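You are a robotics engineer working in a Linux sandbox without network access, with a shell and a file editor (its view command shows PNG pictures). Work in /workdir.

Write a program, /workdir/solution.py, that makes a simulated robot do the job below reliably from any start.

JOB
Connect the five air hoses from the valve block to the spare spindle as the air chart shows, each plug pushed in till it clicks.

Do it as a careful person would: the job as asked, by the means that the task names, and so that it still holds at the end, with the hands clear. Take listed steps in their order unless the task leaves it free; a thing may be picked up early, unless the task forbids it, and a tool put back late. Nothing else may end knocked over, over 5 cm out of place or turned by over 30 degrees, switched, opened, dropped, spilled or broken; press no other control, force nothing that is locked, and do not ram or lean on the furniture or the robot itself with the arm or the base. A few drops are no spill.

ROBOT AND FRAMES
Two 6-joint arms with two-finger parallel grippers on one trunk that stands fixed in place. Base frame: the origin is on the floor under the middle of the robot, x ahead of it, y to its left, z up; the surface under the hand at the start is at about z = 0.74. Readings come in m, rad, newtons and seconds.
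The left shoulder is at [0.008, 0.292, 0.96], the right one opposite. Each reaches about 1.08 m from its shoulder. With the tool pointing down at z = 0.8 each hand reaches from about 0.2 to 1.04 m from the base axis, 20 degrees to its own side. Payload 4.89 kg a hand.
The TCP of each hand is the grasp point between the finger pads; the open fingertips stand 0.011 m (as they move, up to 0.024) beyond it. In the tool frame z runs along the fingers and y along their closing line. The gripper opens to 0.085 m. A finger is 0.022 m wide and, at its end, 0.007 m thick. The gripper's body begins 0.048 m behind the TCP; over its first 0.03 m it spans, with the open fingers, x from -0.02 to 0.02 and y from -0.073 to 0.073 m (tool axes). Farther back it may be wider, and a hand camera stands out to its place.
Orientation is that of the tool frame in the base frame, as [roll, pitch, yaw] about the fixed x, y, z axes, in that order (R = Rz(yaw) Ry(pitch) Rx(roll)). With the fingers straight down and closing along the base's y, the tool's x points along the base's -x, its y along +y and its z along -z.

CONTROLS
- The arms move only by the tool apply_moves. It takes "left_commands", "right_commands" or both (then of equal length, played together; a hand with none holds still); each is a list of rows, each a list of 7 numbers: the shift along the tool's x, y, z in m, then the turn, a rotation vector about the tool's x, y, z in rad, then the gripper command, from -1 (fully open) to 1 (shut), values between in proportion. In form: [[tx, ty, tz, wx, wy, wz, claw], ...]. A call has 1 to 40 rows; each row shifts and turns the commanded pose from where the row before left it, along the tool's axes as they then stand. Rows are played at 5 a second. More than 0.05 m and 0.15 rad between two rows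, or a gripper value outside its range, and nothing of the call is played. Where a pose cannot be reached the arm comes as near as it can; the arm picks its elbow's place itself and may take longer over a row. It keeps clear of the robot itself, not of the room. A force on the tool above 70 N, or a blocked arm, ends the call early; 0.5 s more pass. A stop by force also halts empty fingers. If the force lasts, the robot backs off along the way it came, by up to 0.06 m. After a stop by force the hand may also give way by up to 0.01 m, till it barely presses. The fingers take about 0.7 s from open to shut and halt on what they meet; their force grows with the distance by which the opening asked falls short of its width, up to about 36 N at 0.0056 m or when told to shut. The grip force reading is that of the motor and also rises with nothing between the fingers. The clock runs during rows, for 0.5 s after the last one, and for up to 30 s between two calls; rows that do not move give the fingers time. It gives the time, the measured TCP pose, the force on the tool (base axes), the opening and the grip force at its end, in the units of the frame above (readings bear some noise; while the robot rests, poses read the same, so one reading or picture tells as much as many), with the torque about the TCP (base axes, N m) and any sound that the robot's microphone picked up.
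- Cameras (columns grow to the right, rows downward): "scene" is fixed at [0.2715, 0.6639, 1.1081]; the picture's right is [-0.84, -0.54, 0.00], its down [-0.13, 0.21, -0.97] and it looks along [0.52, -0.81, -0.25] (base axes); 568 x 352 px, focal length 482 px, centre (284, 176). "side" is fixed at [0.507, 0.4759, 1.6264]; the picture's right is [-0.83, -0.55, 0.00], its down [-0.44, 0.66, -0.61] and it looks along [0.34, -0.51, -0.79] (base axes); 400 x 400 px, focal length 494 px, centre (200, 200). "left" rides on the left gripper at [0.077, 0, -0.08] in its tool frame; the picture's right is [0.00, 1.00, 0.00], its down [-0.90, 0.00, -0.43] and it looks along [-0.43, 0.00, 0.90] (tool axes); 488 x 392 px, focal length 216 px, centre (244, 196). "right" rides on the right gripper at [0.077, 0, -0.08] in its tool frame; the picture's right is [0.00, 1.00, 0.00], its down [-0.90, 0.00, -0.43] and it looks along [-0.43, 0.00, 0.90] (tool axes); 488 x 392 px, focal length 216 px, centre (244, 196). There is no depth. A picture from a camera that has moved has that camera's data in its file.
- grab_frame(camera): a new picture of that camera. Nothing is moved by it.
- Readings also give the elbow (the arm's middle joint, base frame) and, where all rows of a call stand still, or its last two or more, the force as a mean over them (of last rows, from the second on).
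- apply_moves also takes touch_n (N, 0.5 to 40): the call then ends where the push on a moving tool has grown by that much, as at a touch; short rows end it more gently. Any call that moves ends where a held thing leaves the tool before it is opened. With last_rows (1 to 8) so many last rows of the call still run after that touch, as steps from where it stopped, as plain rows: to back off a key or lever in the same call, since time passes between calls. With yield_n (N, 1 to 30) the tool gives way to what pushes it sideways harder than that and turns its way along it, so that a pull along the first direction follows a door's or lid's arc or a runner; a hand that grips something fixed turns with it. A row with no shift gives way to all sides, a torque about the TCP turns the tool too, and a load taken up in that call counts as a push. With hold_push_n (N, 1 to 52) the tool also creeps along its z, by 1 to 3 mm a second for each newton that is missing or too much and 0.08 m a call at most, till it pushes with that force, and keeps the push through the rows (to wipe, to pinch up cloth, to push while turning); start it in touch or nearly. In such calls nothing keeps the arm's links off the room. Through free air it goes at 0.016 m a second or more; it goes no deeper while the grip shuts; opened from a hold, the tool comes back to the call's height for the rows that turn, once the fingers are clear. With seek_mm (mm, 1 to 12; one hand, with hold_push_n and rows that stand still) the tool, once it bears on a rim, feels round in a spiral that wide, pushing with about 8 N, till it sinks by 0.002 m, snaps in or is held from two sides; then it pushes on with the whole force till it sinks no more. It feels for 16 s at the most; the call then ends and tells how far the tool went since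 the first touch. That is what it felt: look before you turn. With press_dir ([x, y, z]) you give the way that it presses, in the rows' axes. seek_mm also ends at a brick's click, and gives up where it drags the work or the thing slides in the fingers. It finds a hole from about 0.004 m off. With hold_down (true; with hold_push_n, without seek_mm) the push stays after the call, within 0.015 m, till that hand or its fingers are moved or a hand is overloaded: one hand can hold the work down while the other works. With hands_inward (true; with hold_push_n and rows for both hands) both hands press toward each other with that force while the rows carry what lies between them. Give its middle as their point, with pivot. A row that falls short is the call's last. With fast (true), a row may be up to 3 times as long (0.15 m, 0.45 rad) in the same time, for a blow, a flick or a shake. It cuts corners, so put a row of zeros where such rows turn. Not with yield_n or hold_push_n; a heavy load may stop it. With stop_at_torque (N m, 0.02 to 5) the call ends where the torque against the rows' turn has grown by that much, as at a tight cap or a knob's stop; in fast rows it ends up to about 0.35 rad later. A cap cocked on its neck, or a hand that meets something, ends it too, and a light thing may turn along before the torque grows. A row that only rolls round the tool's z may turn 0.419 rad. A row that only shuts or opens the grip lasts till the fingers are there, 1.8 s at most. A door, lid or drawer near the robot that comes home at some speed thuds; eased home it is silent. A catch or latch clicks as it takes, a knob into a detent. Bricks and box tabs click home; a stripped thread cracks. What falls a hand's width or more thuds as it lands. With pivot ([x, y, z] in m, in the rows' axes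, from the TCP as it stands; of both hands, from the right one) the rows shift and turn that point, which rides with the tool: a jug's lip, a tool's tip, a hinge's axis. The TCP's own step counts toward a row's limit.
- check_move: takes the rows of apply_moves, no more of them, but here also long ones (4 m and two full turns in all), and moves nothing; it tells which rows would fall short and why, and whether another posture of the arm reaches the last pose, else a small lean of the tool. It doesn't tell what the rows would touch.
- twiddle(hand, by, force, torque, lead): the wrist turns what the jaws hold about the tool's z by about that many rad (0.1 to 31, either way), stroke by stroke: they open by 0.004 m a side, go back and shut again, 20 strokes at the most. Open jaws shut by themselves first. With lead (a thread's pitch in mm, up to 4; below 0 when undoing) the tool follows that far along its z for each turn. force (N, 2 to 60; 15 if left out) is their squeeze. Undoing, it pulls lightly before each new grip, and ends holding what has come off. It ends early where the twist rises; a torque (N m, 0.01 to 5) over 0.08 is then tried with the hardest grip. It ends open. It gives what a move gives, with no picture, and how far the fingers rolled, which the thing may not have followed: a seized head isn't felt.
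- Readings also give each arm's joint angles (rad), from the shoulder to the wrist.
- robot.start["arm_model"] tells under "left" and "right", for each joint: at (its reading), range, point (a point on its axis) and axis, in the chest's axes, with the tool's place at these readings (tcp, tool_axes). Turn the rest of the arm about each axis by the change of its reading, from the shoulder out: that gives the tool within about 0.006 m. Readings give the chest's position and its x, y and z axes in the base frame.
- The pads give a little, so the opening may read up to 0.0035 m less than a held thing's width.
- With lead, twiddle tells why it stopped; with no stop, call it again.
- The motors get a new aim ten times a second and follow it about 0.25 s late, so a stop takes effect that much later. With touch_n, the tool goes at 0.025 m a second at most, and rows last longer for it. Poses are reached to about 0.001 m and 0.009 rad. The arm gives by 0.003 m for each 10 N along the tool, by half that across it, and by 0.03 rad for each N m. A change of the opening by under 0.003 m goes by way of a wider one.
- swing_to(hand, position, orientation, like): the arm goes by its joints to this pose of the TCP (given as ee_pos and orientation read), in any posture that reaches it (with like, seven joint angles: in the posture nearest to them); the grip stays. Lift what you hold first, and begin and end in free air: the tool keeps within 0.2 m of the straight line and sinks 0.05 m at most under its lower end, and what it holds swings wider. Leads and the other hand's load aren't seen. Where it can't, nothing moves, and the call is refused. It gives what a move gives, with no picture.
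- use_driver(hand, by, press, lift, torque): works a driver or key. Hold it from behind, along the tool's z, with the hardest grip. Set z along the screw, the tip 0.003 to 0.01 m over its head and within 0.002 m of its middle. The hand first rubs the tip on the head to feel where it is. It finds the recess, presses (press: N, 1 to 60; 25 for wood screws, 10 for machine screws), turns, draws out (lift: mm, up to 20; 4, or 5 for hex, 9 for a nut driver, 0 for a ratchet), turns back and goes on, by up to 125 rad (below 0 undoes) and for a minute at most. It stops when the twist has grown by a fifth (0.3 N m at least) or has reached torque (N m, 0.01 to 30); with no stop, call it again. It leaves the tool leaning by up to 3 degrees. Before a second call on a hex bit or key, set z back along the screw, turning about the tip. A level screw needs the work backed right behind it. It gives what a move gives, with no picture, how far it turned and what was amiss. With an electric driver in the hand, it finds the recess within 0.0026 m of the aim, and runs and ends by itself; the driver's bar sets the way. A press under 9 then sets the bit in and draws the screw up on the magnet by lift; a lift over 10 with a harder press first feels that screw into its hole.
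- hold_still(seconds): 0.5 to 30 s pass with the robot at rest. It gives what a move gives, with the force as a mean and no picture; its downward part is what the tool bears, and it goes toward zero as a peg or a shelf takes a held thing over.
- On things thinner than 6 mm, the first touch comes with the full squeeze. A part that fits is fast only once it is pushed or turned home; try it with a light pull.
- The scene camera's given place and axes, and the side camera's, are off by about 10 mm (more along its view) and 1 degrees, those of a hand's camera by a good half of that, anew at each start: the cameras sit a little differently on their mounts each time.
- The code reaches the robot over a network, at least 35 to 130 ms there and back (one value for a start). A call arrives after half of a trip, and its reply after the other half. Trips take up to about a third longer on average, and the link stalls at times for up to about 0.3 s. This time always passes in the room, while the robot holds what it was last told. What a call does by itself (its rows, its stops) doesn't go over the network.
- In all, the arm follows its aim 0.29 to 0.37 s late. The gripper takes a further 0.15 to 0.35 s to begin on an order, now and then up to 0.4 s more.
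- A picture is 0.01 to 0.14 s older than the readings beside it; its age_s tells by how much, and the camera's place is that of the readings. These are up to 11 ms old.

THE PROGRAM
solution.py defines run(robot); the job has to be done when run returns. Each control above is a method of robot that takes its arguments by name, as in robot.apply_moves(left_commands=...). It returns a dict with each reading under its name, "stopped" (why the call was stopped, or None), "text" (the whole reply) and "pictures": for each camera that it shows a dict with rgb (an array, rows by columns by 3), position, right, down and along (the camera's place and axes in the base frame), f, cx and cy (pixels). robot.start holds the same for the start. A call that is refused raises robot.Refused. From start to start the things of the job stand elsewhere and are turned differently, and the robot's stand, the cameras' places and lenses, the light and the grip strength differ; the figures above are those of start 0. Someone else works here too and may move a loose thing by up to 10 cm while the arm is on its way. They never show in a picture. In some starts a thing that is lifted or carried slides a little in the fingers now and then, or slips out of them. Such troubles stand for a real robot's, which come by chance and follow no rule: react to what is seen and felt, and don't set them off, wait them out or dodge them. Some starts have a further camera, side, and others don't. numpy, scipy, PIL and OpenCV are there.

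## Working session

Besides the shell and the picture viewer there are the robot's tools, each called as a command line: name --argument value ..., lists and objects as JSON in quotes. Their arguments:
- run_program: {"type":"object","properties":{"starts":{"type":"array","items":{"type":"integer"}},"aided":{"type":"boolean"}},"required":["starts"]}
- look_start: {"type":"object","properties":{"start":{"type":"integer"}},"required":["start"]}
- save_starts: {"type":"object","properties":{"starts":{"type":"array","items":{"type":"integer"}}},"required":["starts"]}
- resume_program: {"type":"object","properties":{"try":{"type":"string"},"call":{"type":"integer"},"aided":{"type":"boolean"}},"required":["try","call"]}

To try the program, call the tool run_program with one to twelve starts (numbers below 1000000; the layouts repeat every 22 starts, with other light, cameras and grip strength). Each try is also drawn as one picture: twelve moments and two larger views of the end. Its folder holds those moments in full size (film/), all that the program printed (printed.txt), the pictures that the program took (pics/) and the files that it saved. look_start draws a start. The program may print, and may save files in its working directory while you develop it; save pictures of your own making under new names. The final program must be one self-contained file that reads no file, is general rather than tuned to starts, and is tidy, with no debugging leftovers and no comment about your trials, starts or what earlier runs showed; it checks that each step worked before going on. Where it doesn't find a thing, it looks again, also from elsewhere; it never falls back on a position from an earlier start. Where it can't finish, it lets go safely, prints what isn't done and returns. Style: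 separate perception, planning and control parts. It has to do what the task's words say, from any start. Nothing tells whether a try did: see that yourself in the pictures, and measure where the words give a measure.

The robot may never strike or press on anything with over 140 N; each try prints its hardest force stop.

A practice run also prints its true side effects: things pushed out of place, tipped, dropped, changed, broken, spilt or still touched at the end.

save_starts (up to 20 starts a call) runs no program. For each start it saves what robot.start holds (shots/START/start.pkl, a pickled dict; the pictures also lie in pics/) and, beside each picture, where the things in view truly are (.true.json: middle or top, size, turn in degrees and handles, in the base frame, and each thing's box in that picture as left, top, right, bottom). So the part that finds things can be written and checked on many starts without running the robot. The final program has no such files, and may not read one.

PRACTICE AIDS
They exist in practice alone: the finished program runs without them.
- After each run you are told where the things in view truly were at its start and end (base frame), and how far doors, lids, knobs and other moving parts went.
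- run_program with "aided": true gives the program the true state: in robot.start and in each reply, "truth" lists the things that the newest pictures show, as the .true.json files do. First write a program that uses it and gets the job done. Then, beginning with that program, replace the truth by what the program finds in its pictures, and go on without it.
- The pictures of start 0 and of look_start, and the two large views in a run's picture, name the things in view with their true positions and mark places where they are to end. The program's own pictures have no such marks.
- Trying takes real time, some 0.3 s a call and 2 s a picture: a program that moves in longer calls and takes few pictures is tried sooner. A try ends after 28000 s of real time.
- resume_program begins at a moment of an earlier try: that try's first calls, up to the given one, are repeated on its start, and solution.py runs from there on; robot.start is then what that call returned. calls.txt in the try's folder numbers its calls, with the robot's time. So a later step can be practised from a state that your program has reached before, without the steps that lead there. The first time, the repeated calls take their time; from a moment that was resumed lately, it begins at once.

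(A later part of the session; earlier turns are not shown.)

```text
   #23 grab_frame {'camera': 'right'}
   #24 grab_frame {'camera': 'left'}
cpu 7.347402041

start 9: the program ran to its end; ended at 24 s after 24 calls; force stops 0; side effects: none; picture: runs/008_start9/film.png
truly, at the start (base frame, m): green air hose middle [0.64, -0.13, 0.744]; green hose plug middle [0.645, 0.204, 0.748], turned 0.0 degrees; green hose plug middle [0.633, -0.463, 0.748], turned 178.0 degrees; blue air hose middle [0.707, 0.012, 0.745]; blue hose plug middle [0.73, 0.331, 0.748], turned 5.0 degrees; blue hose plug middle [0.675, -0.307, 0.748], turned 179.0 degrees; orange air hose middle [0.704, -0.042, 0.744]; orange hose plug middle [0.689, 0.289, 0.748], turned -4.0 degrees; orange hose plug middle [0.722, -0.372, 0.748], turned 175.0 degrees; red air hose middle [0.763, -0.046, 0.744]; red hose plug middle [0.769, 0.276, 0.748], turned 178.0 degrees; red hose plug middle [0.759, -0.367, 0.748], turned 0.0 degrees; yellow air hose middle [0.841, 0.001, 0.744]; yellow hose plug middle [0.819, 0.334, 0.748], turned 5.0 degrees; yellow hose plug middle [0.862, -0.332, 0.748], turned -177.0 degrees
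truly, at the end (base frame, m): green air hose middle [0.64, -0.13, 0.744]; green hose plug middle [0.645, 0.204, 0.748], turned 0.0 degrees; green hose plug middle [0.633, -0.463, 0.748], turned 178.0 degrees; blue air hose middle [0.707, 0.012, 0.745]; blue hose plug middle [0.73, 0.331, 0.748], turned 5.0 degrees; blue hose plug middle [0.675, -0.307, 0.748], turned 179.0 degrees; orange air hose middle [0.704, -0.042, 0.744]; orange hose plug middle [0.689, 0.289, 0.748], turned -4.0 degrees; orange hose plug middle [0.722, -0.372, 0.748], turned 175.0 degrees; red air hose middle [0.763, -0.046, 0.744]; red hose plug middle [0.769, 0.276, 0.748], turned 178.0 degrees; red hose plug middle [0.759, -0.367, 0.748], turned 0.0 degrees; yellow air hose middle [0.841, 0.001, 0.744]; yellow hose plug middle [0.819, 0.334, 0.748], turned 5.0 degrees; yellow hose plug middle [0.862, -0.332, 0.748], turned -177.0 degrees
   #1 t=1.9 l n=6 [0.7593, 0.1798, 1.0013] w 0.0853 F [-0.4, -0.4, 0.1]  
   #1 t=1.9 r n=6 [0.7597, -0.2605, 0.9996] w 0.085 F [-0.4, -0.5, -0.1]  
   #2 grab_frame {'camera': 'left'}
   #3 grab_frame {'camera': 'right'}
{'valve': (0.877, array([0.874, 0.084, 0.782]), np.float64(0.0)), 'spindle': (0.916, array([ 0.89 , -0.258,  0.782]), np.float64(0.0))}
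   #4 t=7.7 l n=5 [0.8088, 0.0828, 0.8763] w 0.0853 F [0.2, 0.1, 0.1]  
   #4 t=7.7 r n=5 [0.8231, -0.2577, 0.88] w 0.085 F [0.2, 0.4, 1.3]  
   #5 grab_frame {'camera': 'left'}
   #6 grab_frame {'camera': 'right'}
   #7 t=10.0 l n=8 [0.832, 0.1031, 0.8897] w 0.0853 F [0.4, -0.3, 0.0]  
   #7 t=10.0 r n=8 [0.8464, -0.2363, 0.8902] w 0.085 F [0.0, -0.6, 0.0]  
   #8 grab_frame {'camera': 'left'}
   #9 grab_frame {'camera': 'right'}
   #10 t=12.5 l n=9 [0.8567, 0.0428, 0.8901] w 0.0853 F [0.0, 0.4, -0.7]  
   #10 t=12.5 r n=9 [0.8716, -0.2973, 0.8924] w 0.085 F [-0.2, 0.3, -0.7]  
   #11 grab_frame {'camera': 'left'}
   #12 grab_frame {'camera': 'right'}
   #13 t=14.8 l n=7 [0.8563, 0.1221, 0.8911] w 0.0853 F [0.9, -0.4, -0.3]  
   #13 t=14.8 r n=7 [0.872, -0.217, 0.8926] w 0.085 F [0.5, 1.2, -0.8]  
   #14 grab_frame {'camera': 'left'}
   #15 grab_frame {'camera': 'right'}
   #16 t=17.3 l n=9 [0.8312, 0.0626, 0.8883] w 0.0853 F [0.1, 0.1, 0.1]  
   #16 t=17.3 r n=9 [0.8468, -0.2792, 0.8899] w 0.085 F [-0.1, 0.2, 0.0]  
   #17 grab_frame {'camera': 'left'}
   #18 grab_frame {'camera': 'right'}
calib 20 20 0.093 [ 0.0004  0.0003 -0.0033 -0.0074  0.0036 -0.002   0.8758  0.085   0.782   0.0005] [0.57 0.49 0.18 2.28 3.09 1.68 0.11 0.08 0.13 2.91]
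BLOCK left True [0.8758 0.085  0.782 ] 0.0005271152835696927
calib 24 24 0.151 [ 0.0027 -0.0087  0.0031  0.0105  0.0015  0.0061  0.8759 -0.255   0.7818 -0.0035] [0.46 0.32 0.15 1.53 2.72 1.64 0.1  0.08 0.13 2.73]
BLOCK right True [ 0.8759 -0.255   0.7818] -0.0034592391460560386
   #19 t=21.7 l n=8 [0.6992, 0.3308, 0.9994] w 0.0853 F [0.0, 0.6, -0.2]  
   #19 t=21.7 r n=8 [0.9252, -0.0829, 1.032] w 0.085 F [0.6, 0.1, -0.1]  
   #20 grab_frame {'camera': 'right'}
   #21 grab_frame {'camera': 'left'}
   #22 t=24.0 l n=8 [0.7771, 0.2344, 0.9809] w 0.0853 F [0.3, -0.1, -0.4]  
   #22 t=24.0 r n=8 [0.7755, -0.3755, 0.9809] w 0.085 F [0.3, -0.8, 0.4]  
   #23 grab_frame {'camera': 'right'}
   #24 grab_frame {'camera': 'left'}
cpu 6.984873837

start 10: the program ran to its end; ended at 27 s after 24 calls; force stops 0; side effects: none; picture: runs/008_start10/film.png
truly, at the start (base frame, m): green air hose middle [0.653, -0.046, 0.744]; green hose plug middle [0.654, 0.288, 0.748], turned 1.0 degrees; green hose plug middle [0.651, -0.379, 0.748], turned 179.0 degrees; blue air hose middle [0.689, -0.093, 0.744]; blue hose plug middle [0.689, 0.229, 0.748], turned 152.0 degrees; blue hose plug middle [0.69, -0.414, 0.748], turned 9.0 degrees; orange air hose middle [0.733, -0.105, 0.744]; orange hose plug middle [0.73, 0.229, 0.748], turned 1.0 degrees; orange hose plug middle [0.734, -0.438, 0.748], turned 180.0 degrees; red air hose middle [0.852, 0.041, 0.744]; red hose plug middle [0.868, 0.362, 0.748], turned 176.0 degrees; red hose plug middle [0.838, -0.28, 0.748], turned -2.0 degrees; yellow air hose middle [0.813, -0.105, 0.744]; yellow hose plug middle [0.837, 0.227, 0.748], turned -3.0 degrees; yellow hose plug middle [0.787, -0.438, 0.748], turned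 175.0 degrees
truly, at the end (base frame, m): green air hose middle [0.653, -0.046, 0.744]; green hose plug middle [0.654, 0.288, 0.748], turned 1.0 degrees; green hose plug middle [0.651, -0.379, 0.748], turned 179.0 degrees; blue air hose middle [0.689, -0.093, 0.744]; blue hose plug middle [0.689, 0.229, 0.748], turned 152.0 degrees; blue hose plug middle [0.69, -0.414, 0.748], turned 9.0 degrees; orange air hose middle [0.733, -0.105, 0.744]; orange hose plug middle [0.73, 0.229, 0.748], turned 1.0 degrees; orange hose plug middle [0.734, -0.438, 0.748], turned 180.0 degrees; red air hose middle [0.852, 0.041, 0.744]; red hose plug middle [0.868, 0.362, 0.748], turned 176.0 degrees; red hose plug middle [0.838, -0.28, 0.748], turned -2.0 degrees; yellow air hose middle [0.813, -0.105, 0.744]; yellow hose plug middle [0.837, 0.227, 0.748], turned -3.0 degrees; yellow hose plug middle [0.787, -0.438, 0.748], turned 175.0 degrees
   #1 t=1.6 l n=4 [0.7584, 0.1797, 1.0002] w 0.0853 F [-0.5, -0.4, 1.0]  
   #1 t=1.6 r n=4 [0.7599, -0.2589, 1.002] w 0.0853 F [-0.4, 0.3, 0.1]  
   #2 grab_frame {'camera': 'left'}
   #3 grab_frame {'camera': 'right'}
{'valve': (0.872, array([0.882, 0.084, 0.782]), np.float64(0.0)), 'spindle': (0.946, array([ 0.884, -0.246,  0.782]), np.float64(0.0))}
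   #4 t=8.7 l n=5 [0.8143, 0.0845, 0.8786] w 0.0853 F [-0.1, 1.2, 0.0]  
   #4 t=8.7 r n=5 [0.8176, -0.2465, 0.877] w 0.0853 F [0.4, -0.3, 0.4]  
   #5 grab_frame {'camera': 'left'}
   #6 grab_frame {'camera': 'right'}
   #7 t=11.3 l n=8 [0.8403, 0.1057, 0.8877] w 0.0853 F [0.9, -0.6, 0.1]  
   #7 t=11.3 r n=8 [0.8402, -0.227, 0.8903] w 0.0853 F [0.0, 0.0, -0.5]  
   #8 grab_frame {'camera': 'left'}
   #9 grab_frame {'camera': 'right'}
   #10 t=14.1 l n=9 [0.8643, 0.0449, 0.8909] w 0.0853 F [-0.1, -0.3, 0.2]  
   #10 t=14.1 r n=9 [0.8643, -0.2875, 0.8897] w 0.0853 F [0.2, 0.6, -0.4]  
   #11 grab_frame {'camera': 'left'}
   #12 grab_frame {'camera': 'right'}
   #13 t=16.5 l n=7 [0.8654, 0.1254, 0.8912] w 0.0853 F [-0.3, -0.4, 1.0]  
   #13 t=16.5 r n=7 [0.8662, -0.2071, 0.8926] w 0.0853 F [-0.6, 0.1, -0.2]  
   #14 grab_frame {'camera': 'left'}
   #15 grab_frame {'camera': 'right'}
   #16 t=19.2 l n=9 [0.8389, 0.0641, 0.8885] w 0.0853 F [0.0, 0.0, -0.2]  
   #16 t=19.2 r n=9 [0.8403, -0.2644, 0.8908] w 0.0853 F [1.0, 0.1, -0.8]  
   #17 grab_frame {'camera': 'left'}
   #18 grab_frame {'camera': 'right'}
calib 21 21 0.142 [ 0.0019 -0.0004 -0.0016  0.0084 -0.0013  0.0014  0.8758  0.0852  0.7821  0.0015] [0.55 0.5  0.24 2.5  3.07 1.78 0.12 0.08 0.15 2.96]
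BLOCK left True [0.8758 0.0852 0.7821] 0.0015050697100236492
calib 23 23 0.197 [-0.0074 -0.001  -0.0038  0.0141 -0.0018 -0.0021  0.8752 -0.2552  0.7825  0.0015] [0.54 0.41 0.21 1.94 2.86 1.43 0.11 0.08 0.14 2.44]
BLOCK right True [ 0.8752 -0.2552  0.7825] 0.0014967702040384304
   #19 t=23.9 l n=8 [0.7005, 0.3324, 1.0056] w 0.0853 F [0.1, -0.3, 0.0]  
   #19 t=23.9 r n=8 [0.9249, -0.0854, 1.0291] w 0.0853 F [-0.3, 0.1, 0.3]  
   #20 grab_frame {'camera': 'right'}
   #21 grab_frame {'camera': 'left'}
   #22 t=26.5 l n=8 [0.7752, 0.2304, 0.982] w 0.0853 F [0.4, 0.0, -0.4]  
   #22 t=26.5 r n=8 [0.777, -0.3778, 0.9842] w 0.0853 F [-0.3, -0.6, 0.1]  
   #23 grab_frame {'camera': 'right'}
   #24 grab_frame {'camera': 'left'}
cpu 7.835299399

start 11: the program ran to its end; ended at 28 s after 24 calls; force stops 0; side effects: none; picture: runs/008_start11/film.png
truly, at the start (base frame, m): green air hose middle [0.703, 0.083, 0.745]; green hose plug middle [0.747, 0.413, 0.748], turned 172.0 degrees; green hose plug middle [0.649, -0.246, 0.748], turned -8.0 degrees; blue air hose middle [0.648, 0.085, 0.744]; blue hose plug middle [0.623, 0.405, 0.748], turned -176.0 degrees; blue hose plug middle [0.716, -0.227, 0.748], turned 19.0 degrees; orange air hose middle [0.733, -0.006, 0.745]; orange hose plug middle [0.717, 0.327, 0.748], turned -8.0 degrees; orange hose plug middle [0.741, -0.339, 0.748], turned -179.0 degrees; red air hose middle [0.84, -0.116, 0.744]; red hose plug middle [0.831, 0.206, 0.748], turned -176.0 degrees; red hose plug middle [0.843, -0.437, 0.748], turned 1.0 degrees; yellow air hose middle [0.854, 0.05, 0.744]; yellow hose plug middle [0.847, 0.384, 0.748], turned 2.0 degrees; yellow hose plug middle [0.858, -0.283, 0.748],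 turned -180.0 degrees
truly, at the end (base frame, m): green air hose middle [0.703, 0.083, 0.745]; green hose plug middle [0.747, 0.413, 0.748], turned 172.0 degrees; green hose plug middle [0.649, -0.246, 0.748], turned -8.0 degrees; blue air hose middle [0.648, 0.085, 0.744]; blue hose plug middle [0.623, 0.405, 0.748], turned -176.0 degrees; blue hose plug middle [0.716, -0.227, 0.748], turned 19.0 degrees; orange air hose middle [0.733, -0.006, 0.745]; orange hose plug middle [0.717, 0.327, 0.748], turned -8.0 degrees; orange hose plug middle [0.741, -0.339, 0.748], turned -179.0 degrees; red air hose middle [0.84, -0.116, 0.744]; red hose plug middle [0.831, 0.206, 0.748], turned -176.0 degrees; red hose plug middle [0.843, -0.437, 0.748], turned 1.0 degrees; yellow air hose middle [0.854, 0.05, 0.744]; yellow hose plug middle [0.847, 0.384, 0.748], turned 2.0 degrees; yellow hose plug middle [0.858, -0.283, 0.748], turned -180.0 degrees
   #1 t=2.0 l n=6 [0.7609, 0.1791, 1.0011] w 0.0853 F [-0.2, 0.0, 0.7]  
   #1 t=2.0 r n=6 [0.7598, -0.2605, 1.0003] w 0.0854 F [0.2, -0.1, -0.2]  
   #2 grab_frame {'camera': 'left'}
   #3 grab_frame {'camera': 'right'}
{'valve': (0.818, array([0.878, 0.138, 0.782]), np.float64(0.0)), 'spindle': (0.947, array([ 0.882, -0.204,  0.782]), np.float64(0.026179938779914945))}
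   #4 t=9.4 l n=5 [0.8117, 0.1371, 0.878] w 0.0853 F [0.3, -0.4, 0.3]  
   #4 t=9.4 r n=5 [0.8158, -0.2051, 0.8779] w 0.0854 F [0.2, 1.0, 0.0]  
   #5 grab_frame {'camera': 'left'}
   #6 grab_frame {'camera': 'right'}
   #7 t=11.9 l n=8 [0.8363, 0.1579, 0.8894] w 0.0853 F [1.1, 0.0, -0.5]  
   #7 t=11.9 r n=8 [0.8361, -0.1836, 0.8897] w 0.0854 F [0.0, -0.5, 1.0]  
   #8 grab_frame {'camera': 'left'}
   #9 grab_frame {'camera': 'right'}
   #10 t=14.6 l n=9 [0.8606, 0.0972, 0.8899] w 0.0853 F [0.1, 0.3, 0.2]  
   #10 t=14.6 r n=9 [0.8647, -0.2435, 0.8932] w 0.0854 F [0.0, 0.2, 0.0]  
   #11 grab_frame {'camera': 'left'}
   #12 grab_frame {'camera': 'right'}
   #13 t=16.7 l n=6 [0.8614, 0.1764, 0.8917] w 0.0853 F [0.5, 0.9, -0.7]  
   #13 t=16.7 r n=6 [0.8626, -0.1625, 0.8902] w 0.0854 F [1.0, 0.1, -1.5]  
   #14 grab_frame {'camera': 'left'}
   #15 grab_frame {'camera': 'right'}
   #16 t=19.4 l n=9 [0.8348, 0.1166, 0.8876] w 0.0853 F [-0.3, 0.4, -0.3]  
   #16 t=19.4 r n=9 [0.8399, -0.2249, 0.8912] w 0.0854 F [-0.3, 0.1, -0.3]  
   #17 grab_frame {'camera': 'left'}
   #18 grab_frame {'camera': 'right'}
calib 20 20 0.09 [ 0.0001 -0.0026  0.0121  0.0008 -0.0112 -0.0016  0.8758  0.1351  0.7816 -0.0013] [0.45 0.41 0.17 2.05 2.67 1.35 0.11 0.07 0.11 2.44]
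BLOCK left True [0.8758 0.1351 0.7816] -0.0013039351589848168
calib 23 23 0.17 [ 0.0009 -0.0057  0.0028 -0.0002 -0.003   0.0134  0.8755 -0.2052  0.782   0.0027] [0.45 0.44 0.16 2.08 2.45 1.38 0.12 0.08 0.12 2.35]
BLOCK right True [ 0.8755 -0.2052  0.782 ] 0.0027193022947963816
   #19 t=24.5 l n=7 [0.701, 0.3294, 0.9997] w 0.0853 F [0.3, 0.4, 0.2]  
   #19 t=24.5 r n=7 [0.9252, -0.0343, 1.0311] w 0.0854 F [0.2, 0.0, 0.2]  
   #20 grab_frame {'camera': 'right'}
   #21 grab_frame {'camera': 'left'}
   #22 t=28.0 l n=8 [0.777, 0.2871, 0.9831] w 0.0853 F [-0.2, 0.7, 0.1]  
   #22 t=28.0 r n=8 [0.7758, -0.3251, 0.9816] w 0.0854 F [0.8, -0.4, -0.8]  
   #23 grab_frame {'camera': 'right'}
   #24 grab_frame {'camera': 'left'}
cpu 8.123374904
```

```bash
cd /workdir; ls runs; grep -h -e BLOCK -e Error runs/*/printed.txt
```

```text
003_start3
004_start3
005_start3
007_start3
008_start0
008_start1
008_start10
008_start11
008_start2
008_start4
008_start5
008_start6
008_start7
008_start8
008_start9
BLOCK left True [ 0.8762 -0.015   0.782 ] -0.0005137868932095656
BLOCK right True [ 0.8759 -0.3549  0.7819] -0.004580251239055668
BLOCK left True [0.8758 0.0347 0.7822] -0.0010218588343934205
BLOCK right True [ 0.8757 -0.305   0.7815] -0.005070095760083901
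BLOCK left True [0.8758 0.0852 0.7821] 0.0015050697100236492
BLOCK right True [ 0.8752 -0.2552  0.7825] 0.0014967702040384304
BLOCK left True [0.8758 0.1351 0.7816] -0.0013039351589848168
BLOCK right True [ 0.8755 -0.2052  0.782 ] 0.0027193022947963816
BLOCK left True [0.8758 0.0853 0.7818] -0.002080959092864625
BLOCK right True [ 0.8759 -0.2554  0.7815] -0.00010665673408974939
BLOCK left True [0.8755 0.135  0.7823] -0.0032963131147264258
BLOCK right True [ 0.8758 -0.2049  0.7816] -0.0019050592405669903
BLOCK left True [0.876  0.085  0.7819] -0.0015175848984002877
BLOCK right True [ 0.8754 -0.255   0.7823] -0.00045269173279784196
BLOCK left True [0.876  0.185  0.7815] -0.001171331598515791
BLOCK right True [ 0.8753 -0.1548  0.782 ] -0.004705857894119872
BLOCK left True [0.8762 0.0849 0.7818] 0.002158533195081113
BLOCK right True [ 0.8757 -0.2549  0.7815] -0.0007391944214810894
BLOCK left True [0.8757 0.0849 0.7819] 0.0015512981174004097
BLOCK right True [ 0.8756 -0.255   0.7821] -0.0012488035224147629
BLOCK left True [0.8758 0.085  0.782 ] 0.0005271152835696927
BLOCK right True [ 0.8759 -0.255   0.7818] -0.0034592391460560386
```

```bash
cd /workdir && ls && ls src tools runs && cat src/a_base.py
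```

```text
pics
runs
shots
solution.py
src
start0
tools
v
runs:
003_start3
004_start3
005_start3
007_start3
008_start0
008_start1
008_start10
008_start11
008_start2
008_start4
008_start5
008_start6
008_start7
008_start8
008_start9

src:
a_base.py
b_percep.py
d_control.py
e_collect.py
z_debug.py

tools:
an1.py
an2.py
an3.py
an4.py
bot0.py
mont.py
t1.py
"""Connect five air hoses from the valve block to the spare spindle as the air chart shows.

The hand cameras find both rows of ports (which also calibrates their mounts) and read the chart.
Then one plug at a time is found, freed if it is hemmed in, gripped by its sleeve, pushed into its
port till it clicks, and tried with a light pull.
"""
from dataclasses import dataclass, field

import cv2
import numpy as np
from scipy import ndimage
from scipy.optimize import least_squares, linear_sum_assignment
from scipy.spatial.transform import Rotation

# Sizes of the parts, in metres.
TABLE_Z = 0.74
PORT_PITCH, PORT_HEIGHT, PORT_LENGTH = 0.054, 0.042, 0.0145
PORT_RADIUS, BORE_RADIUS = 0.0105, 0.0046
BLOCK_HALF_WIDTH, BLOCK_HEIGHT, BLOCK_DEPTH, FLANGE = 0.14, 0.081, 0.12, 0.022
LABEL_HEIGHT = 0.0675
SLEEVE_RADIUS, SLEEVE_HALF = 0.008, 0.013
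STEM_RADIUS, STEM_END = 0.0037, 0.0285
FERRULE_RADIUS, FERRULE_END = 0.005, -0.0245
HOSE_RADIUS, HOSE_LENGTH = 0.003, 0.59
MAX_OPENING, FINGER_HALF_WIDTH, FINGER_THICKNESS = 0.085, 0.011, 0.0075

# Hues in degrees, once a picture is balanced so that the table is grey. Brass counts as yellow.
HUES = {"red": -1.0, "orange": 19.0, "yellow": 47.0, "green": 143.0, "blue": 224.0}
SIDE = {"left": 1.0, "right": -1.0}
UP = np.array([0.0, 0.0, 1.0])


class Failure(Exception):
    """A step that could not be done."""


# ======================================================================================
# Geometry
# ======================================================================================

def turn(axis, angle):
    return Rotation.from_euler(axis, angle).as_matrix()


def wrap(angle):
    return (angle + np.pi) % (2 * np.pi) - np.pi


def tool_axes(heading=0.0, pitch=0.0, roll=0.0, spin=0.0):
    """Fingers down and camera facing `heading`; `pitch` swings the fingers ahead, `roll` to the left."""
    return turn("z", heading) @ turn("x", roll) @ turn("y", -pitch) @ turn("z", spin) @ np.diag([-1.0, 1.0, -1.0])


@dataclass
class Pose:
    p: np.ndarray
    R: np.ndarray

    @staticmethod
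    def level(position, heading):
        return Pose(np.array(position, float), turn("z", heading))

    @property
    def heading(self):
        return np.arctan2(self.R[1, 0], self.R[0, 0])

    def __matmul__(self, other):
        return Pose(self.p + self.R @ other.p, self.R @ other.R)

    def inverse(self):
        return Pose(-self.R.T @ self.p, self.R.T)

    def at(self, points):
        """Points given in this frame, in the parent frame."""
        return self.p + np.asarray(points, float) @ self.R.T

    def local(self, points):
        """Points given in the parent frame, in this frame."""
        return (np.asarray(points, float) - self.p) @ self.R

    def shifted(self, shift):
        return Pose(self.p + shift, self.R)


@dataclass
class Block:
    """A row of five ports. Its frame lies in the middle port's mouth, x pointing into it."""
    frame: Pose

    def port(self, index):
        """Ports count from the left, seen from the front."""
        return Pose(self.frame.at([0, (2 - index) * PORT_PITCH, 0]), self.frame.R)

    @property
    def mouths(self):
        return np.array([self.port(i).p for i in range(5)])

    @property
    def table_z(self):
        return self.frame.p[2] - PORT_HEIGHT

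    @property
    def corners(self):
        return self.frame.at([[x, y, z - PORT_HEIGHT] for x in (PORT_LENGTH, BLOCK_DEPTH)
                              for y in (-BLOCK_HALF_WIDTH, BLOCK_HALF_WIDTH) for z in (0, BLOCK_HEIGHT)])

    def distance(self, points):
        """How far points lie from the block, its flanges and its ports."""
        q = self.frame.local(points) + [0, 0, PORT_HEIGHT]

        def box(x0, half_width, z0, z1):
            outside = np.maximum([x0, -half_width, z0] - q, q - [BLOCK_DEPTH, half_width, z1])
            return np.linalg.norm(np.maximum(outside, 0), axis=-1) + np.minimum(outside.max(axis=-1), 0)

        return np.min([box(PORT_LENGTH, BLOCK_HALF_WIDTH, -1, BLOCK_HEIGHT),
                       box(PORT_LENGTH, BLOCK_HALF_WIDTH + FLANGE, -1, 0.008),
                       box(0.04, BLOCK_HALF_WIDTH + FLANGE, -1, 0.105),
                       box(0, 2 * PORT_PITCH + PORT_RADIUS, PORT_HEIGHT - PORT_RADIUS, PORT_HEIGHT + PORT_RADIUS)],
                      axis=0)
```

```bash
cd /workdir && cat src/b_percep.py
```

```text
# ======================================================================================
# Perception: cameras and colours
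# ======================================================================================

class Camera:
    """What is known of a hand camera: its mount on the tool and the colour it gives the table."""

    def __init__(self, picture, tool):
        axes = np.column_stack([picture["right"], picture["down"], picture["along"]])
        self.nominal = tool.inverse() @ Pose(np.array(picture["position"]), Rotation.from_matrix(axes).as_matrix())
        self.error = np.zeros(6)
        self.table_colour = None
        self.K = np.array([[picture["f"], 0, picture["cx"] - 0.5], [0, picture["f"], picture["cy"] - 0.5], [0, 0, 1]])

    @property
    def mount(self):
        return self.nominal @ Pose(self.error[:3], Rotation.from_rotvec(self.error[3:]).as_matrix())

    def tool_to_see(self, point, axes, distance, above_axis):
        """The tool pose that shows `point` that many radians above the middle of the picture."""
        sight = axes @ self.mount.R @ [0, -np.sin(above_axis), np.cos(above_axis)]
        return Pose(point - distance * sight - axes @ self.mount.p, axes)


class View:
    """A picture of a hand camera with the tool pose at which it was taken."""

    def __init__(self, rgb, tool, camera):
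        self.rgb, self.tool, self.camera = np.asarray(rgb, np.float32)[..., :3], tool, camera

    @property
    def eye(self):
        return self.tool @ self.camera.mount

    @property
    def balanced(self):
        return self.rgb / self.camera.table_colour

    def project(self, points):
        q = self.eye.local(points) @ self.camera.K.T
        return q[..., :2] / np.maximum(q[..., 2:], 1e-3)

    def unwarp(self, image, origin, column_step, row_step, size):
        """The image laid onto a plane in the room; `size` is (columns, rows)."""
        eye = self.eye
        H = self.camera.K @ eye.R.T @ np.column_stack([column_step, row_step, origin - eye.p])
        return cv2.warpPerspective(image, H, size, flags=cv2.INTER_LINEAR | cv2.WARP_INVERSE_MAP)

    def above_fingers(self):
        """The part of the picture that the gripper never hides."""
        mask = np.zeros(self.rgb.shape[:2], np.float32)
        mask[:int(self.camera.K[1, 2] + 0.1 * self.camera.K[1, 1])] = 1
        return mask


def ramp(values, low, high):
    return np.clip((values - low) / (high - low), 0, 1)


def table_colour(view, frame, half_size):
    """The median colour of a patch of the table."""
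    steps = np.linspace(-1, 1, 40)
    patch = frame.at([[half_size[0] * a, half_size[1] * b, 0] for a in steps for b in steps])
    u, v = np.round(view.project(patch)).astype(int).T
    inside = (u >= 0) & (u < view.rgb.shape[1]) & (v >= 0) & (v < view.above_fingers()[:, 0].sum())
    return np.median(view.rgb[v[inside], u[inside]], axis=0) if inside.sum() > 100 else None


def colour_maps(balanced):
    """For each hose colour, how much each pixel is of it, from 0 to 1."""
    r, g, b = np.moveaxis(cv2.GaussianBlur(balanced, (0, 0), 0.6), 2, 0)
    across, along = 0.866 * (g - b), r - (g + b) / 2
    hue = np.degrees(np.arctan2(across, along))
    saturation = np.hypot(across, along) / (np.maximum(np.maximum(r, g), b) + 0.1)
    gaps = {name: np.abs((hue - value + 180) % 360 - 180) for name, value in HUES.items()}
    maps = {}
    for name, gap in gaps.items():
        rival = np.min([other for key, other in gaps.items() if key != name], axis=0)
        faint = {"blue": 0.27, "green": 0.14}.get(name, 0.18)
        maps[name] = (ramp(rival - gap, -4, 4) * ramp(gap, 40, 28) * ramp(saturation, faint, faint + 0.2)
                      ).astype(np.float32)
    return maps


# ======================================================================================
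# Perception: the ports
# ======================================================================================

def find_blocks(views):
    """Rough poses of the blue and the black row of brass ports, with how clearly each was seen."""
    step, origin, size = 0.002, np.array([0.5, -0.8, TABLE_Z + PORT_HEIGHT]), (800, 320)
    found = {"valve": (0.0, None), "spindle": (0.0, None)}
    for view in views:
        maps, usable = colour_maps(view.balanced), view.above_fingers()
        dark = ramp(view.balanced.max(axis=2), 0.7, 0.5) * (1 - maps["blue"])
        layers = np.dstack([maps["yellow"] + maps["orange"], maps["blue"], dark]) * usable[..., None]
        flat = view.unwarp(layers.astype(np.float32), origin, [0, step, 0], [step, 0, 0], size)
        flat = cv2.GaussianBlur(flat, (0, 0), 0.005 / step)
        for heading in np.radians(np.arange(-30, 31, 1.5)):
            def along_row(layer, place):
                shift = place * PORT_PITCH / step * np.array([np.cos(heading), -np.sin(heading)])
                return cv2.warpAffine(flat[..., layer], np.column_stack([np.eye(2), -shift]), size)

            rings = np.array([along_row(0, place) for place in range(-2, 3)])
            gaps = np.arange(-1.5, 2)
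            brass = (rings.mean(axis=0) + rings.min(axis=0)) / 2 - np.mean([along_row(0, g) for g in gaps], axis=0)
            for name, layer in (("valve", 1), ("spindle", 2)):
                score = brass * np.mean([along_row(layer, g) for g in gaps], axis=0)
                row, column = np.unravel_index(score.argmax(), score.shape)
                if score[row, column] > found[name][0]:
                    position = origin + step * np.array([row, column, 0]) - [0.006, 0, 0]
                    found[name] = (score[row, column], Block(Pose.level(position, heading)))
    return found


def find_bore(view, port, search):
    """The pixel of a port's dark bore, looked for within `search` of where it should be."""
    step = 0.0004
    half, margin = int(0.8 * PORT_RADIUS / step), int(search / step)
    radius = step * np.hypot(*np.mgrid[-half:half + 1, -half:half + 1])
    ring = ramp(radius, BORE_RADIUS - 0.001, BORE_RADIUS + 0.001) - 1
    ring = (ring - ring[radius < half * step].mean()) * (radius < half * step)
    r, g, b = np.moveaxis(view.balanced, 2, 0)
    reach = half + margin
    patch = view.unwarp(((r + g) / 2 - b).astype(np.float32), port.at([0, -reach * step, -reach * step]),
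                        port.R[:, 1] * step, port.R[:, 2] * step, (2 * reach + 1,) * 2)
    if patch.std() < 0.03:
        return None
    score = np.nan_to_num(cv2.matchTemplate(patch, ring.astype(np.float32), cv2.TM_CCOEFF_NORMED,
                                            mask=(radius < half * step).astype(np.float32)), posinf=0, neginf=0)
    strength = cv2.matchTemplate(patch, ring.astype(np.float32), cv2.TM_CCORR) / (ring ** 2).sum()
    score[strength < 0.12] = 0
    row, column = np.unravel_index(score.argmax(), score.shape)
    if score[row, column] < 0.85 or not (0 < row < 2 * margin and 0 < column < 2 * margin):
        return None
    row, column = peak(score, row, column)
    return view.project(port.at([0, (column - margin) * step, (row - margin) * step]))


def peak(score, row, column):
    """A maximum's place between the pixels."""
    def offset(before, here, after):
        return np.clip(0.5 * (before - after) / min(before - 2 * here + after, -1e-9), -0.5, 0.5)

    return (row + offset(*score[row - 1:row + 2, column]), column + offset(*score[row, column - 1:column + 2]))


def calibrate(views, block):
    """Fit a block's pose and the mount of the camera to the bores seen in its views.

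    Returns the block and whether the fit can be trusted.
    """
    camera = views[0].camera
    for search in (0.022, 0.008, 0.003):
        sightings = [(view, index, find_bore(view, block.port(index), search)) for view in views for index in range(5)]
        sightings = [sighting for sighting in sightings if sighting[2] is not None]
        if len(sightings) < 8:
            return block, False

        def misfit(x):
            camera.error = x[:6]
            mouths = Block(Pose.level(x[6:9], x[9])).mouths
            pixels = np.ravel([view.project(mouths[index]) - pixel for view, index, pixel in sightings])
            return np.r_[pixels / 0.15, x[:3] / 0.005, x[3:6] / 0.012]

        fit = least_squares(misfit, np.r_[camera.error, block.frame.p, block.frame.heading],
                            loss="soft_l1", x_scale=1e-3)
        errors = 0.15 * np.linalg.norm(misfit(fit.x)[:-6].reshape(-1, 2), axis=1)
        block = Block(Pose.level(fit.x[6:9], fit.x[9]))
    good = [sighting for sighting, error in zip(sightings, errors) if error < 0.7]
    trusted = len({index for _, index, _ in good}) == 5 and len({id(view) for view, _, _ in good}) >= 4
    print("calib", len(sightings), len(good), np.median(errors).round(3), fit.x.round(4), (np.sqrt(np.diag(np.linalg.inv(fit.jac.T @ fit.jac)))*1e3).round(2))  # DEBUG
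    return block, trusted and len(good) >= 14
```

```bash
cd /workdir && cat src/d_control.py src/e_collect.py src/z_debug.py; nproc; free -g
```

```text
# ======================================================================================
# Control
# ======================================================================================

class Arms:
    """Moves the two hands and takes their pictures."""

    def __init__(self, robot):
        self.robot, self.state = robot, robot.start
        self.claw = {hand: 1 - 2 * min(self.opening(hand) / MAX_OPENING, 1.0) for hand in SIDE}
        self.cameras = {hand: Camera(robot.start["pictures"][hand], self.pose(hand)) for hand in SIDE}

    def pose(self, hand):
        return Pose(np.array(self.state[hand + "_ee_pos"]),
                    Rotation.from_euler("xyz", self.state[hand + "_orientation"]).as_matrix())

    def opening(self, hand):
        return self.state[hand + "_width"]

    def force(self, hand):
        return np.array(self.state[hand + "_wrist_force"])

    def heard_click(self):
        sounds = [line for line in self.state["text"].splitlines() if line.startswith("heard")]
        return any("snap" in line or "click" in line for line in sounds)

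    def look(self, hand):
        picture = self.robot.grab_frame(camera=hand)["pictures"][hand]
        return View(picture["rgb"], self.pose(hand), self.cameras[hand])

    def set_opening(self, hand, width):
        """The fingers go to this opening with the next move."""
        self.claw[hand] = float(np.clip(1 - 2 * width / MAX_OPENING, -1, 1))

    def grip(self, hand, width):
        self.set_opening(hand, width)
        self.rest(hand, 1)

    def rest(self, hand, rows, **options):
        return self._play({hand: [[0.0] * 6] * rows}, options)

    def move(self, hand, *path, **options):
        """Go through the poses on straight lines; False if the move was stopped."""
        return self.move_both({hand: path}, **options)

    def move_both(self, paths, step=0.045, settle=0, **options):
        rows = {hand: self._rows(self.pose(hand), path, step) for hand, path in paths.items()}
        count = max(len(steps) for steps in rows.values()) + settle
        rows = {hand: steps + [[0.0] * 6] * (count - len(steps)) for hand, steps in rows.items()}
        return all(self._play({hand: steps[first:first + 40] for hand, steps in rows.items()}, options)
                   for first in range(0, count, 40))

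    @staticmethod
    def _rows(pose, path, step):
        rows = []
        for goal in path:
            shift, rotation = goal.p - pose.p, Rotation.from_matrix(pose.R.T @ goal.R).as_rotvec()
            count = int(max(np.linalg.norm(shift) / step, np.linalg.norm(rotation) / 0.14)) + 1
            for i in range(count):
                axes = pose.R @ Rotation.from_rotvec(rotation * i / count).as_matrix()
                rows.append((np.r_[axes.T @ shift, rotation] / count).tolist())
            pose = goal
        return rows

    def _play(self, rows, options):
        commands = {hand + "_commands": [row + [self.claw[hand]] for row in steps] for hand, steps in rows.items()}
        self.state = self.robot.apply_moves(**commands, **options)
        return not self.state["stopped"]


def overview_pose(hand):
    return Pose(np.array([0.76, 0.22 * SIDE[hand] - 0.04, 1.0]), tool_axes(pitch=0.3))
PORT_VIEWS = [dict(pitch=0.85), dict(pitch=0.55, spin=0.8), dict(pitch=0.4, roll=0.35), dict(pitch=0.4, roll=-0.35), dict(pitch=0.55, spin=-0.8)]
def run(robot):
    arms = Arms(robot)
    for h in SIDE: arms.set_opening(h, 0.085)
    arms.move_both({h: [overview_pose(h)] for h in SIDE})
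    views = {h: arms.look(h) for h in SIDE}
    for h, v in views.items():
        v.camera.table_colour = table_colour(v, Pose.level([0.76, v.eye.p[1], TABLE_Z], 0), (0.1, 0.2))
    found = find_blocks(views.values())
    print({k: (round(float(s), 3), b.frame.p, b.frame.heading) for k, (s, b) in found.items()})
    blocks = {'left': found['valve'][1], 'right': found['spindle'][1]}
    pv = {h: [] for h in SIDE}
    for lean in PORT_VIEWS:
        arms.move_both({h: [arms.cameras[h].tool_to_see(b.frame.p, tool_axes(b.frame.heading, **lean), 0.2, 0.2)] for h, b in blocks.items()}, settle=1)
        for h in SIDE: pv[h].append(arms.look(h))
    for h in SIDE:
        blocks[h], ok = calibrate(pv[h], blocks[h]); print('BLOCK', h, ok, blocks[h].frame.p, blocks[h].frame.heading)
    mid = (blocks['left'].frame.p + blocks['right'].frame.p) / 2
    arms.move_both({'left': [Pose(np.array([0.7, 0.33, 1.0]), tool_axes())], 'right': [Pose(mid + [0.05, 0, 0.25], tool_axes(pitch=0.95))]})
    arms.look('right'); arms.look('left')
    arms.move_both({'left': [Pose(blocks['left'].frame.p + [-0.1, 0.15, 0.2], tool_axes())], 'right': [Pose(blocks['right'].frame.p + [-0.1, -0.12, 0.2], tool_axes())]})
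    arms.look('right'); arms.look('left')


# ---- DEBUG TAIL
import pickle as _pickle, time as _time
np.set_printoptions(precision=4, suppress=True, linewidth=170)
class _Log:
    def __init__(s, robot):
        s.r = robot; s.start = robot.start; s.Refused = robot.Refused; s.calls = []
    def __getattr__(s, name):
        def call(**k):
            rep = getattr(s.r, name)(**k)
            s.calls.append((name, k, rep)); s.last = rep
            if name == 'apply_moves':
                txt = [l[:60] for l in rep['text'].split('\n') if not l.startswith(('left_', 'right_', 'chest', 'time_s', 'left joints', 'right joints'))]
                for h in ('left', 'right'):
                    if h + '_commands' in k:
                        print(f"   #{len(s.calls)} t={rep['time_s']} {h[0]} n={len(k[h+'_commands'])}", rep[h + '_ee_pos'], 'w', rep[h + '_width'], 'F', rep[h + '_wrist_force'], {a: b for a, b in k.items() if 'commands' not in a} or '', txt or '')
            else:
                print(f"   #{len(s.calls)} {name} {k if name == 'grab_frame' else ''}")
            return rep
        return call
_run = run
def run(robot):
    L = _Log(robot)
    try:
        _run(L)
    finally:
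        _pickle.dump({'start': robot.start, 'calls': L.calls}, open('log.pkl', 'wb'))
        print('cpu', _time.process_time())
2
               total        used        free      shared  buff/cache   available
Mem:               3           0           3           0           0           3
Swap:              0           0           0
```

```bash
cd /workdir && ls runs/008_start0 runs/008_start0/pics && cat tools/mont.py tools/t1.py && cat runs/008_start0/calls.txt | cut -c1-120
```

```text
runs/008_start0:
calls.txt
film
film.png
log.pkl
pics
printed.txt
solution.py

runs/008_start0/pics:
000_left.json
000_left.png
000_right.json
000_right.png
000_scene.json
000_scene.png
000_side.json
000_side.png
002_left.json
002_left.png
003_right.json
003_right.png
006_left.json
006_left.png
007_right.json
007_right.png
009_left.json
009_left.png
010_right.json
010_right.png
013_left.json
013_left.png
014_right.json
014_right.png
016_left.json
016_left.png
017_right.json
017_right.png
020_left.json
020_left.png
021_right.json
021_right.png
023_right.json
023_right.png
024_left.json
024_left.png
027_right.json
027_right.png
028_left.json
028_left.png
import sys
from PIL import Image
def mont(files,out,cols=2,scale=1.0):
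    ims=[Image.open(f).convert('RGB') for f in files]
    ims=[i.resize((int(i.width*scale),int(i.height*scale)),Image.LANCZOS) for i in ims]
    w=max(i.width for i in ims);h=max(i.height for i in ims)
    rows=(len(ims)+cols-1)//cols
    M=Image.new('RGB',(w*cols,h*rows))
    for k,i in enumerate(ims): M.paste(i,((k%cols)*w,(k//cols)*h))
    M.save(out)
if __name__=='__main__':
    mont(sys.argv[4:],sys.argv[1],int(sys.argv[2]),float(sys.argv[3]))
import sys; sys.path.insert(0,'.')
from solution import *
import pickle,time
L=pickle.load(open('runs/004_start3/log.pkl','rb')); st=pickle.load(open('runs/../shots/3/start.pkl','rb'))
class R: start=st
a=Arms(R)
V=[View(p['rgb'],Pose(*p['pose']),a.cameras[p['hand']]) for p in L]
for v in (V[0],V[9]): v.camera.table_colour=table_colour(v,Pose.level([0.74,v.eye.p[1],TABLE_Z],0),(0.1,0.2)); print(v.camera.table_colour)
for v in V: v.above_fingers=lambda: np.ones((392,488),np.float32)
t=time.time(); f=find_blocks([V[0],V[9]]); print({k:(s,b.frame.p,b.frame.heading) for k,(s,b) in f.items()},time.time()-t)
print(calibrate(V[1:8],f['valve'][1]),time.time()-t); print(calibrate(V[10:17],f['spindle'][1]))
1 2.0 s apply_moves
2 2.0 s grab_frame
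3 2.1 s grab_frame
4 9.1 s apply_moves
5 9.2 s grab_frame
6 9.3 s grab_frame
7 11.6 s apply_moves
8 11.7 s grab_frame
9 11.8 s grab_frame
10 14.4 s apply_moves
11 14.5 s grab_frame
12 14.6 s grab_frame
13 16.8 s apply_moves
14 16.8 s grab_frame
15 16.9 s grab_frame
16 19.5 s apply_moves
17 19.6 s grab_frame
18 19.7 s grab_frame
19 24.2 s apply_moves
20 24.2 s grab_frame
21 24.3 s grab_frame
22 26.7 s apply_moves
23 26.8 s grab_frame
24 26.9 s grab_frame
```

```bash
cd /workdir && python3 tools/mont.py v/a.png 4 0.9 $(for s in 0 1 2 4 5 6 7 8 9 10 11; do echo runs/008_start$s/pics/023_right.png; done)
```

```text
Traceback (most recent call last):
  File "/workdir/tools/mont.py", line 12, in <module>
    mont(sys.argv[4:],sys.argv[1],int(sys.argv[2]),float(sys.argv[3]))
    ~~~~^^^^^^^^^^^^^^^^^^^^^^^^^^^^^^^^^^^^^^^^^^^^^^^^^^^^^^^^^^^^^^
  File "/workdir/tools/mont.py", line 4, in mont
    ims=[Image.open(f).convert('RGB') for f in files]
         ~~~~~~~~~~^^^
FileNotFoundError: [Errno 2] No such file or directory: 'runs/008_start1/pics/023_right.png'
```

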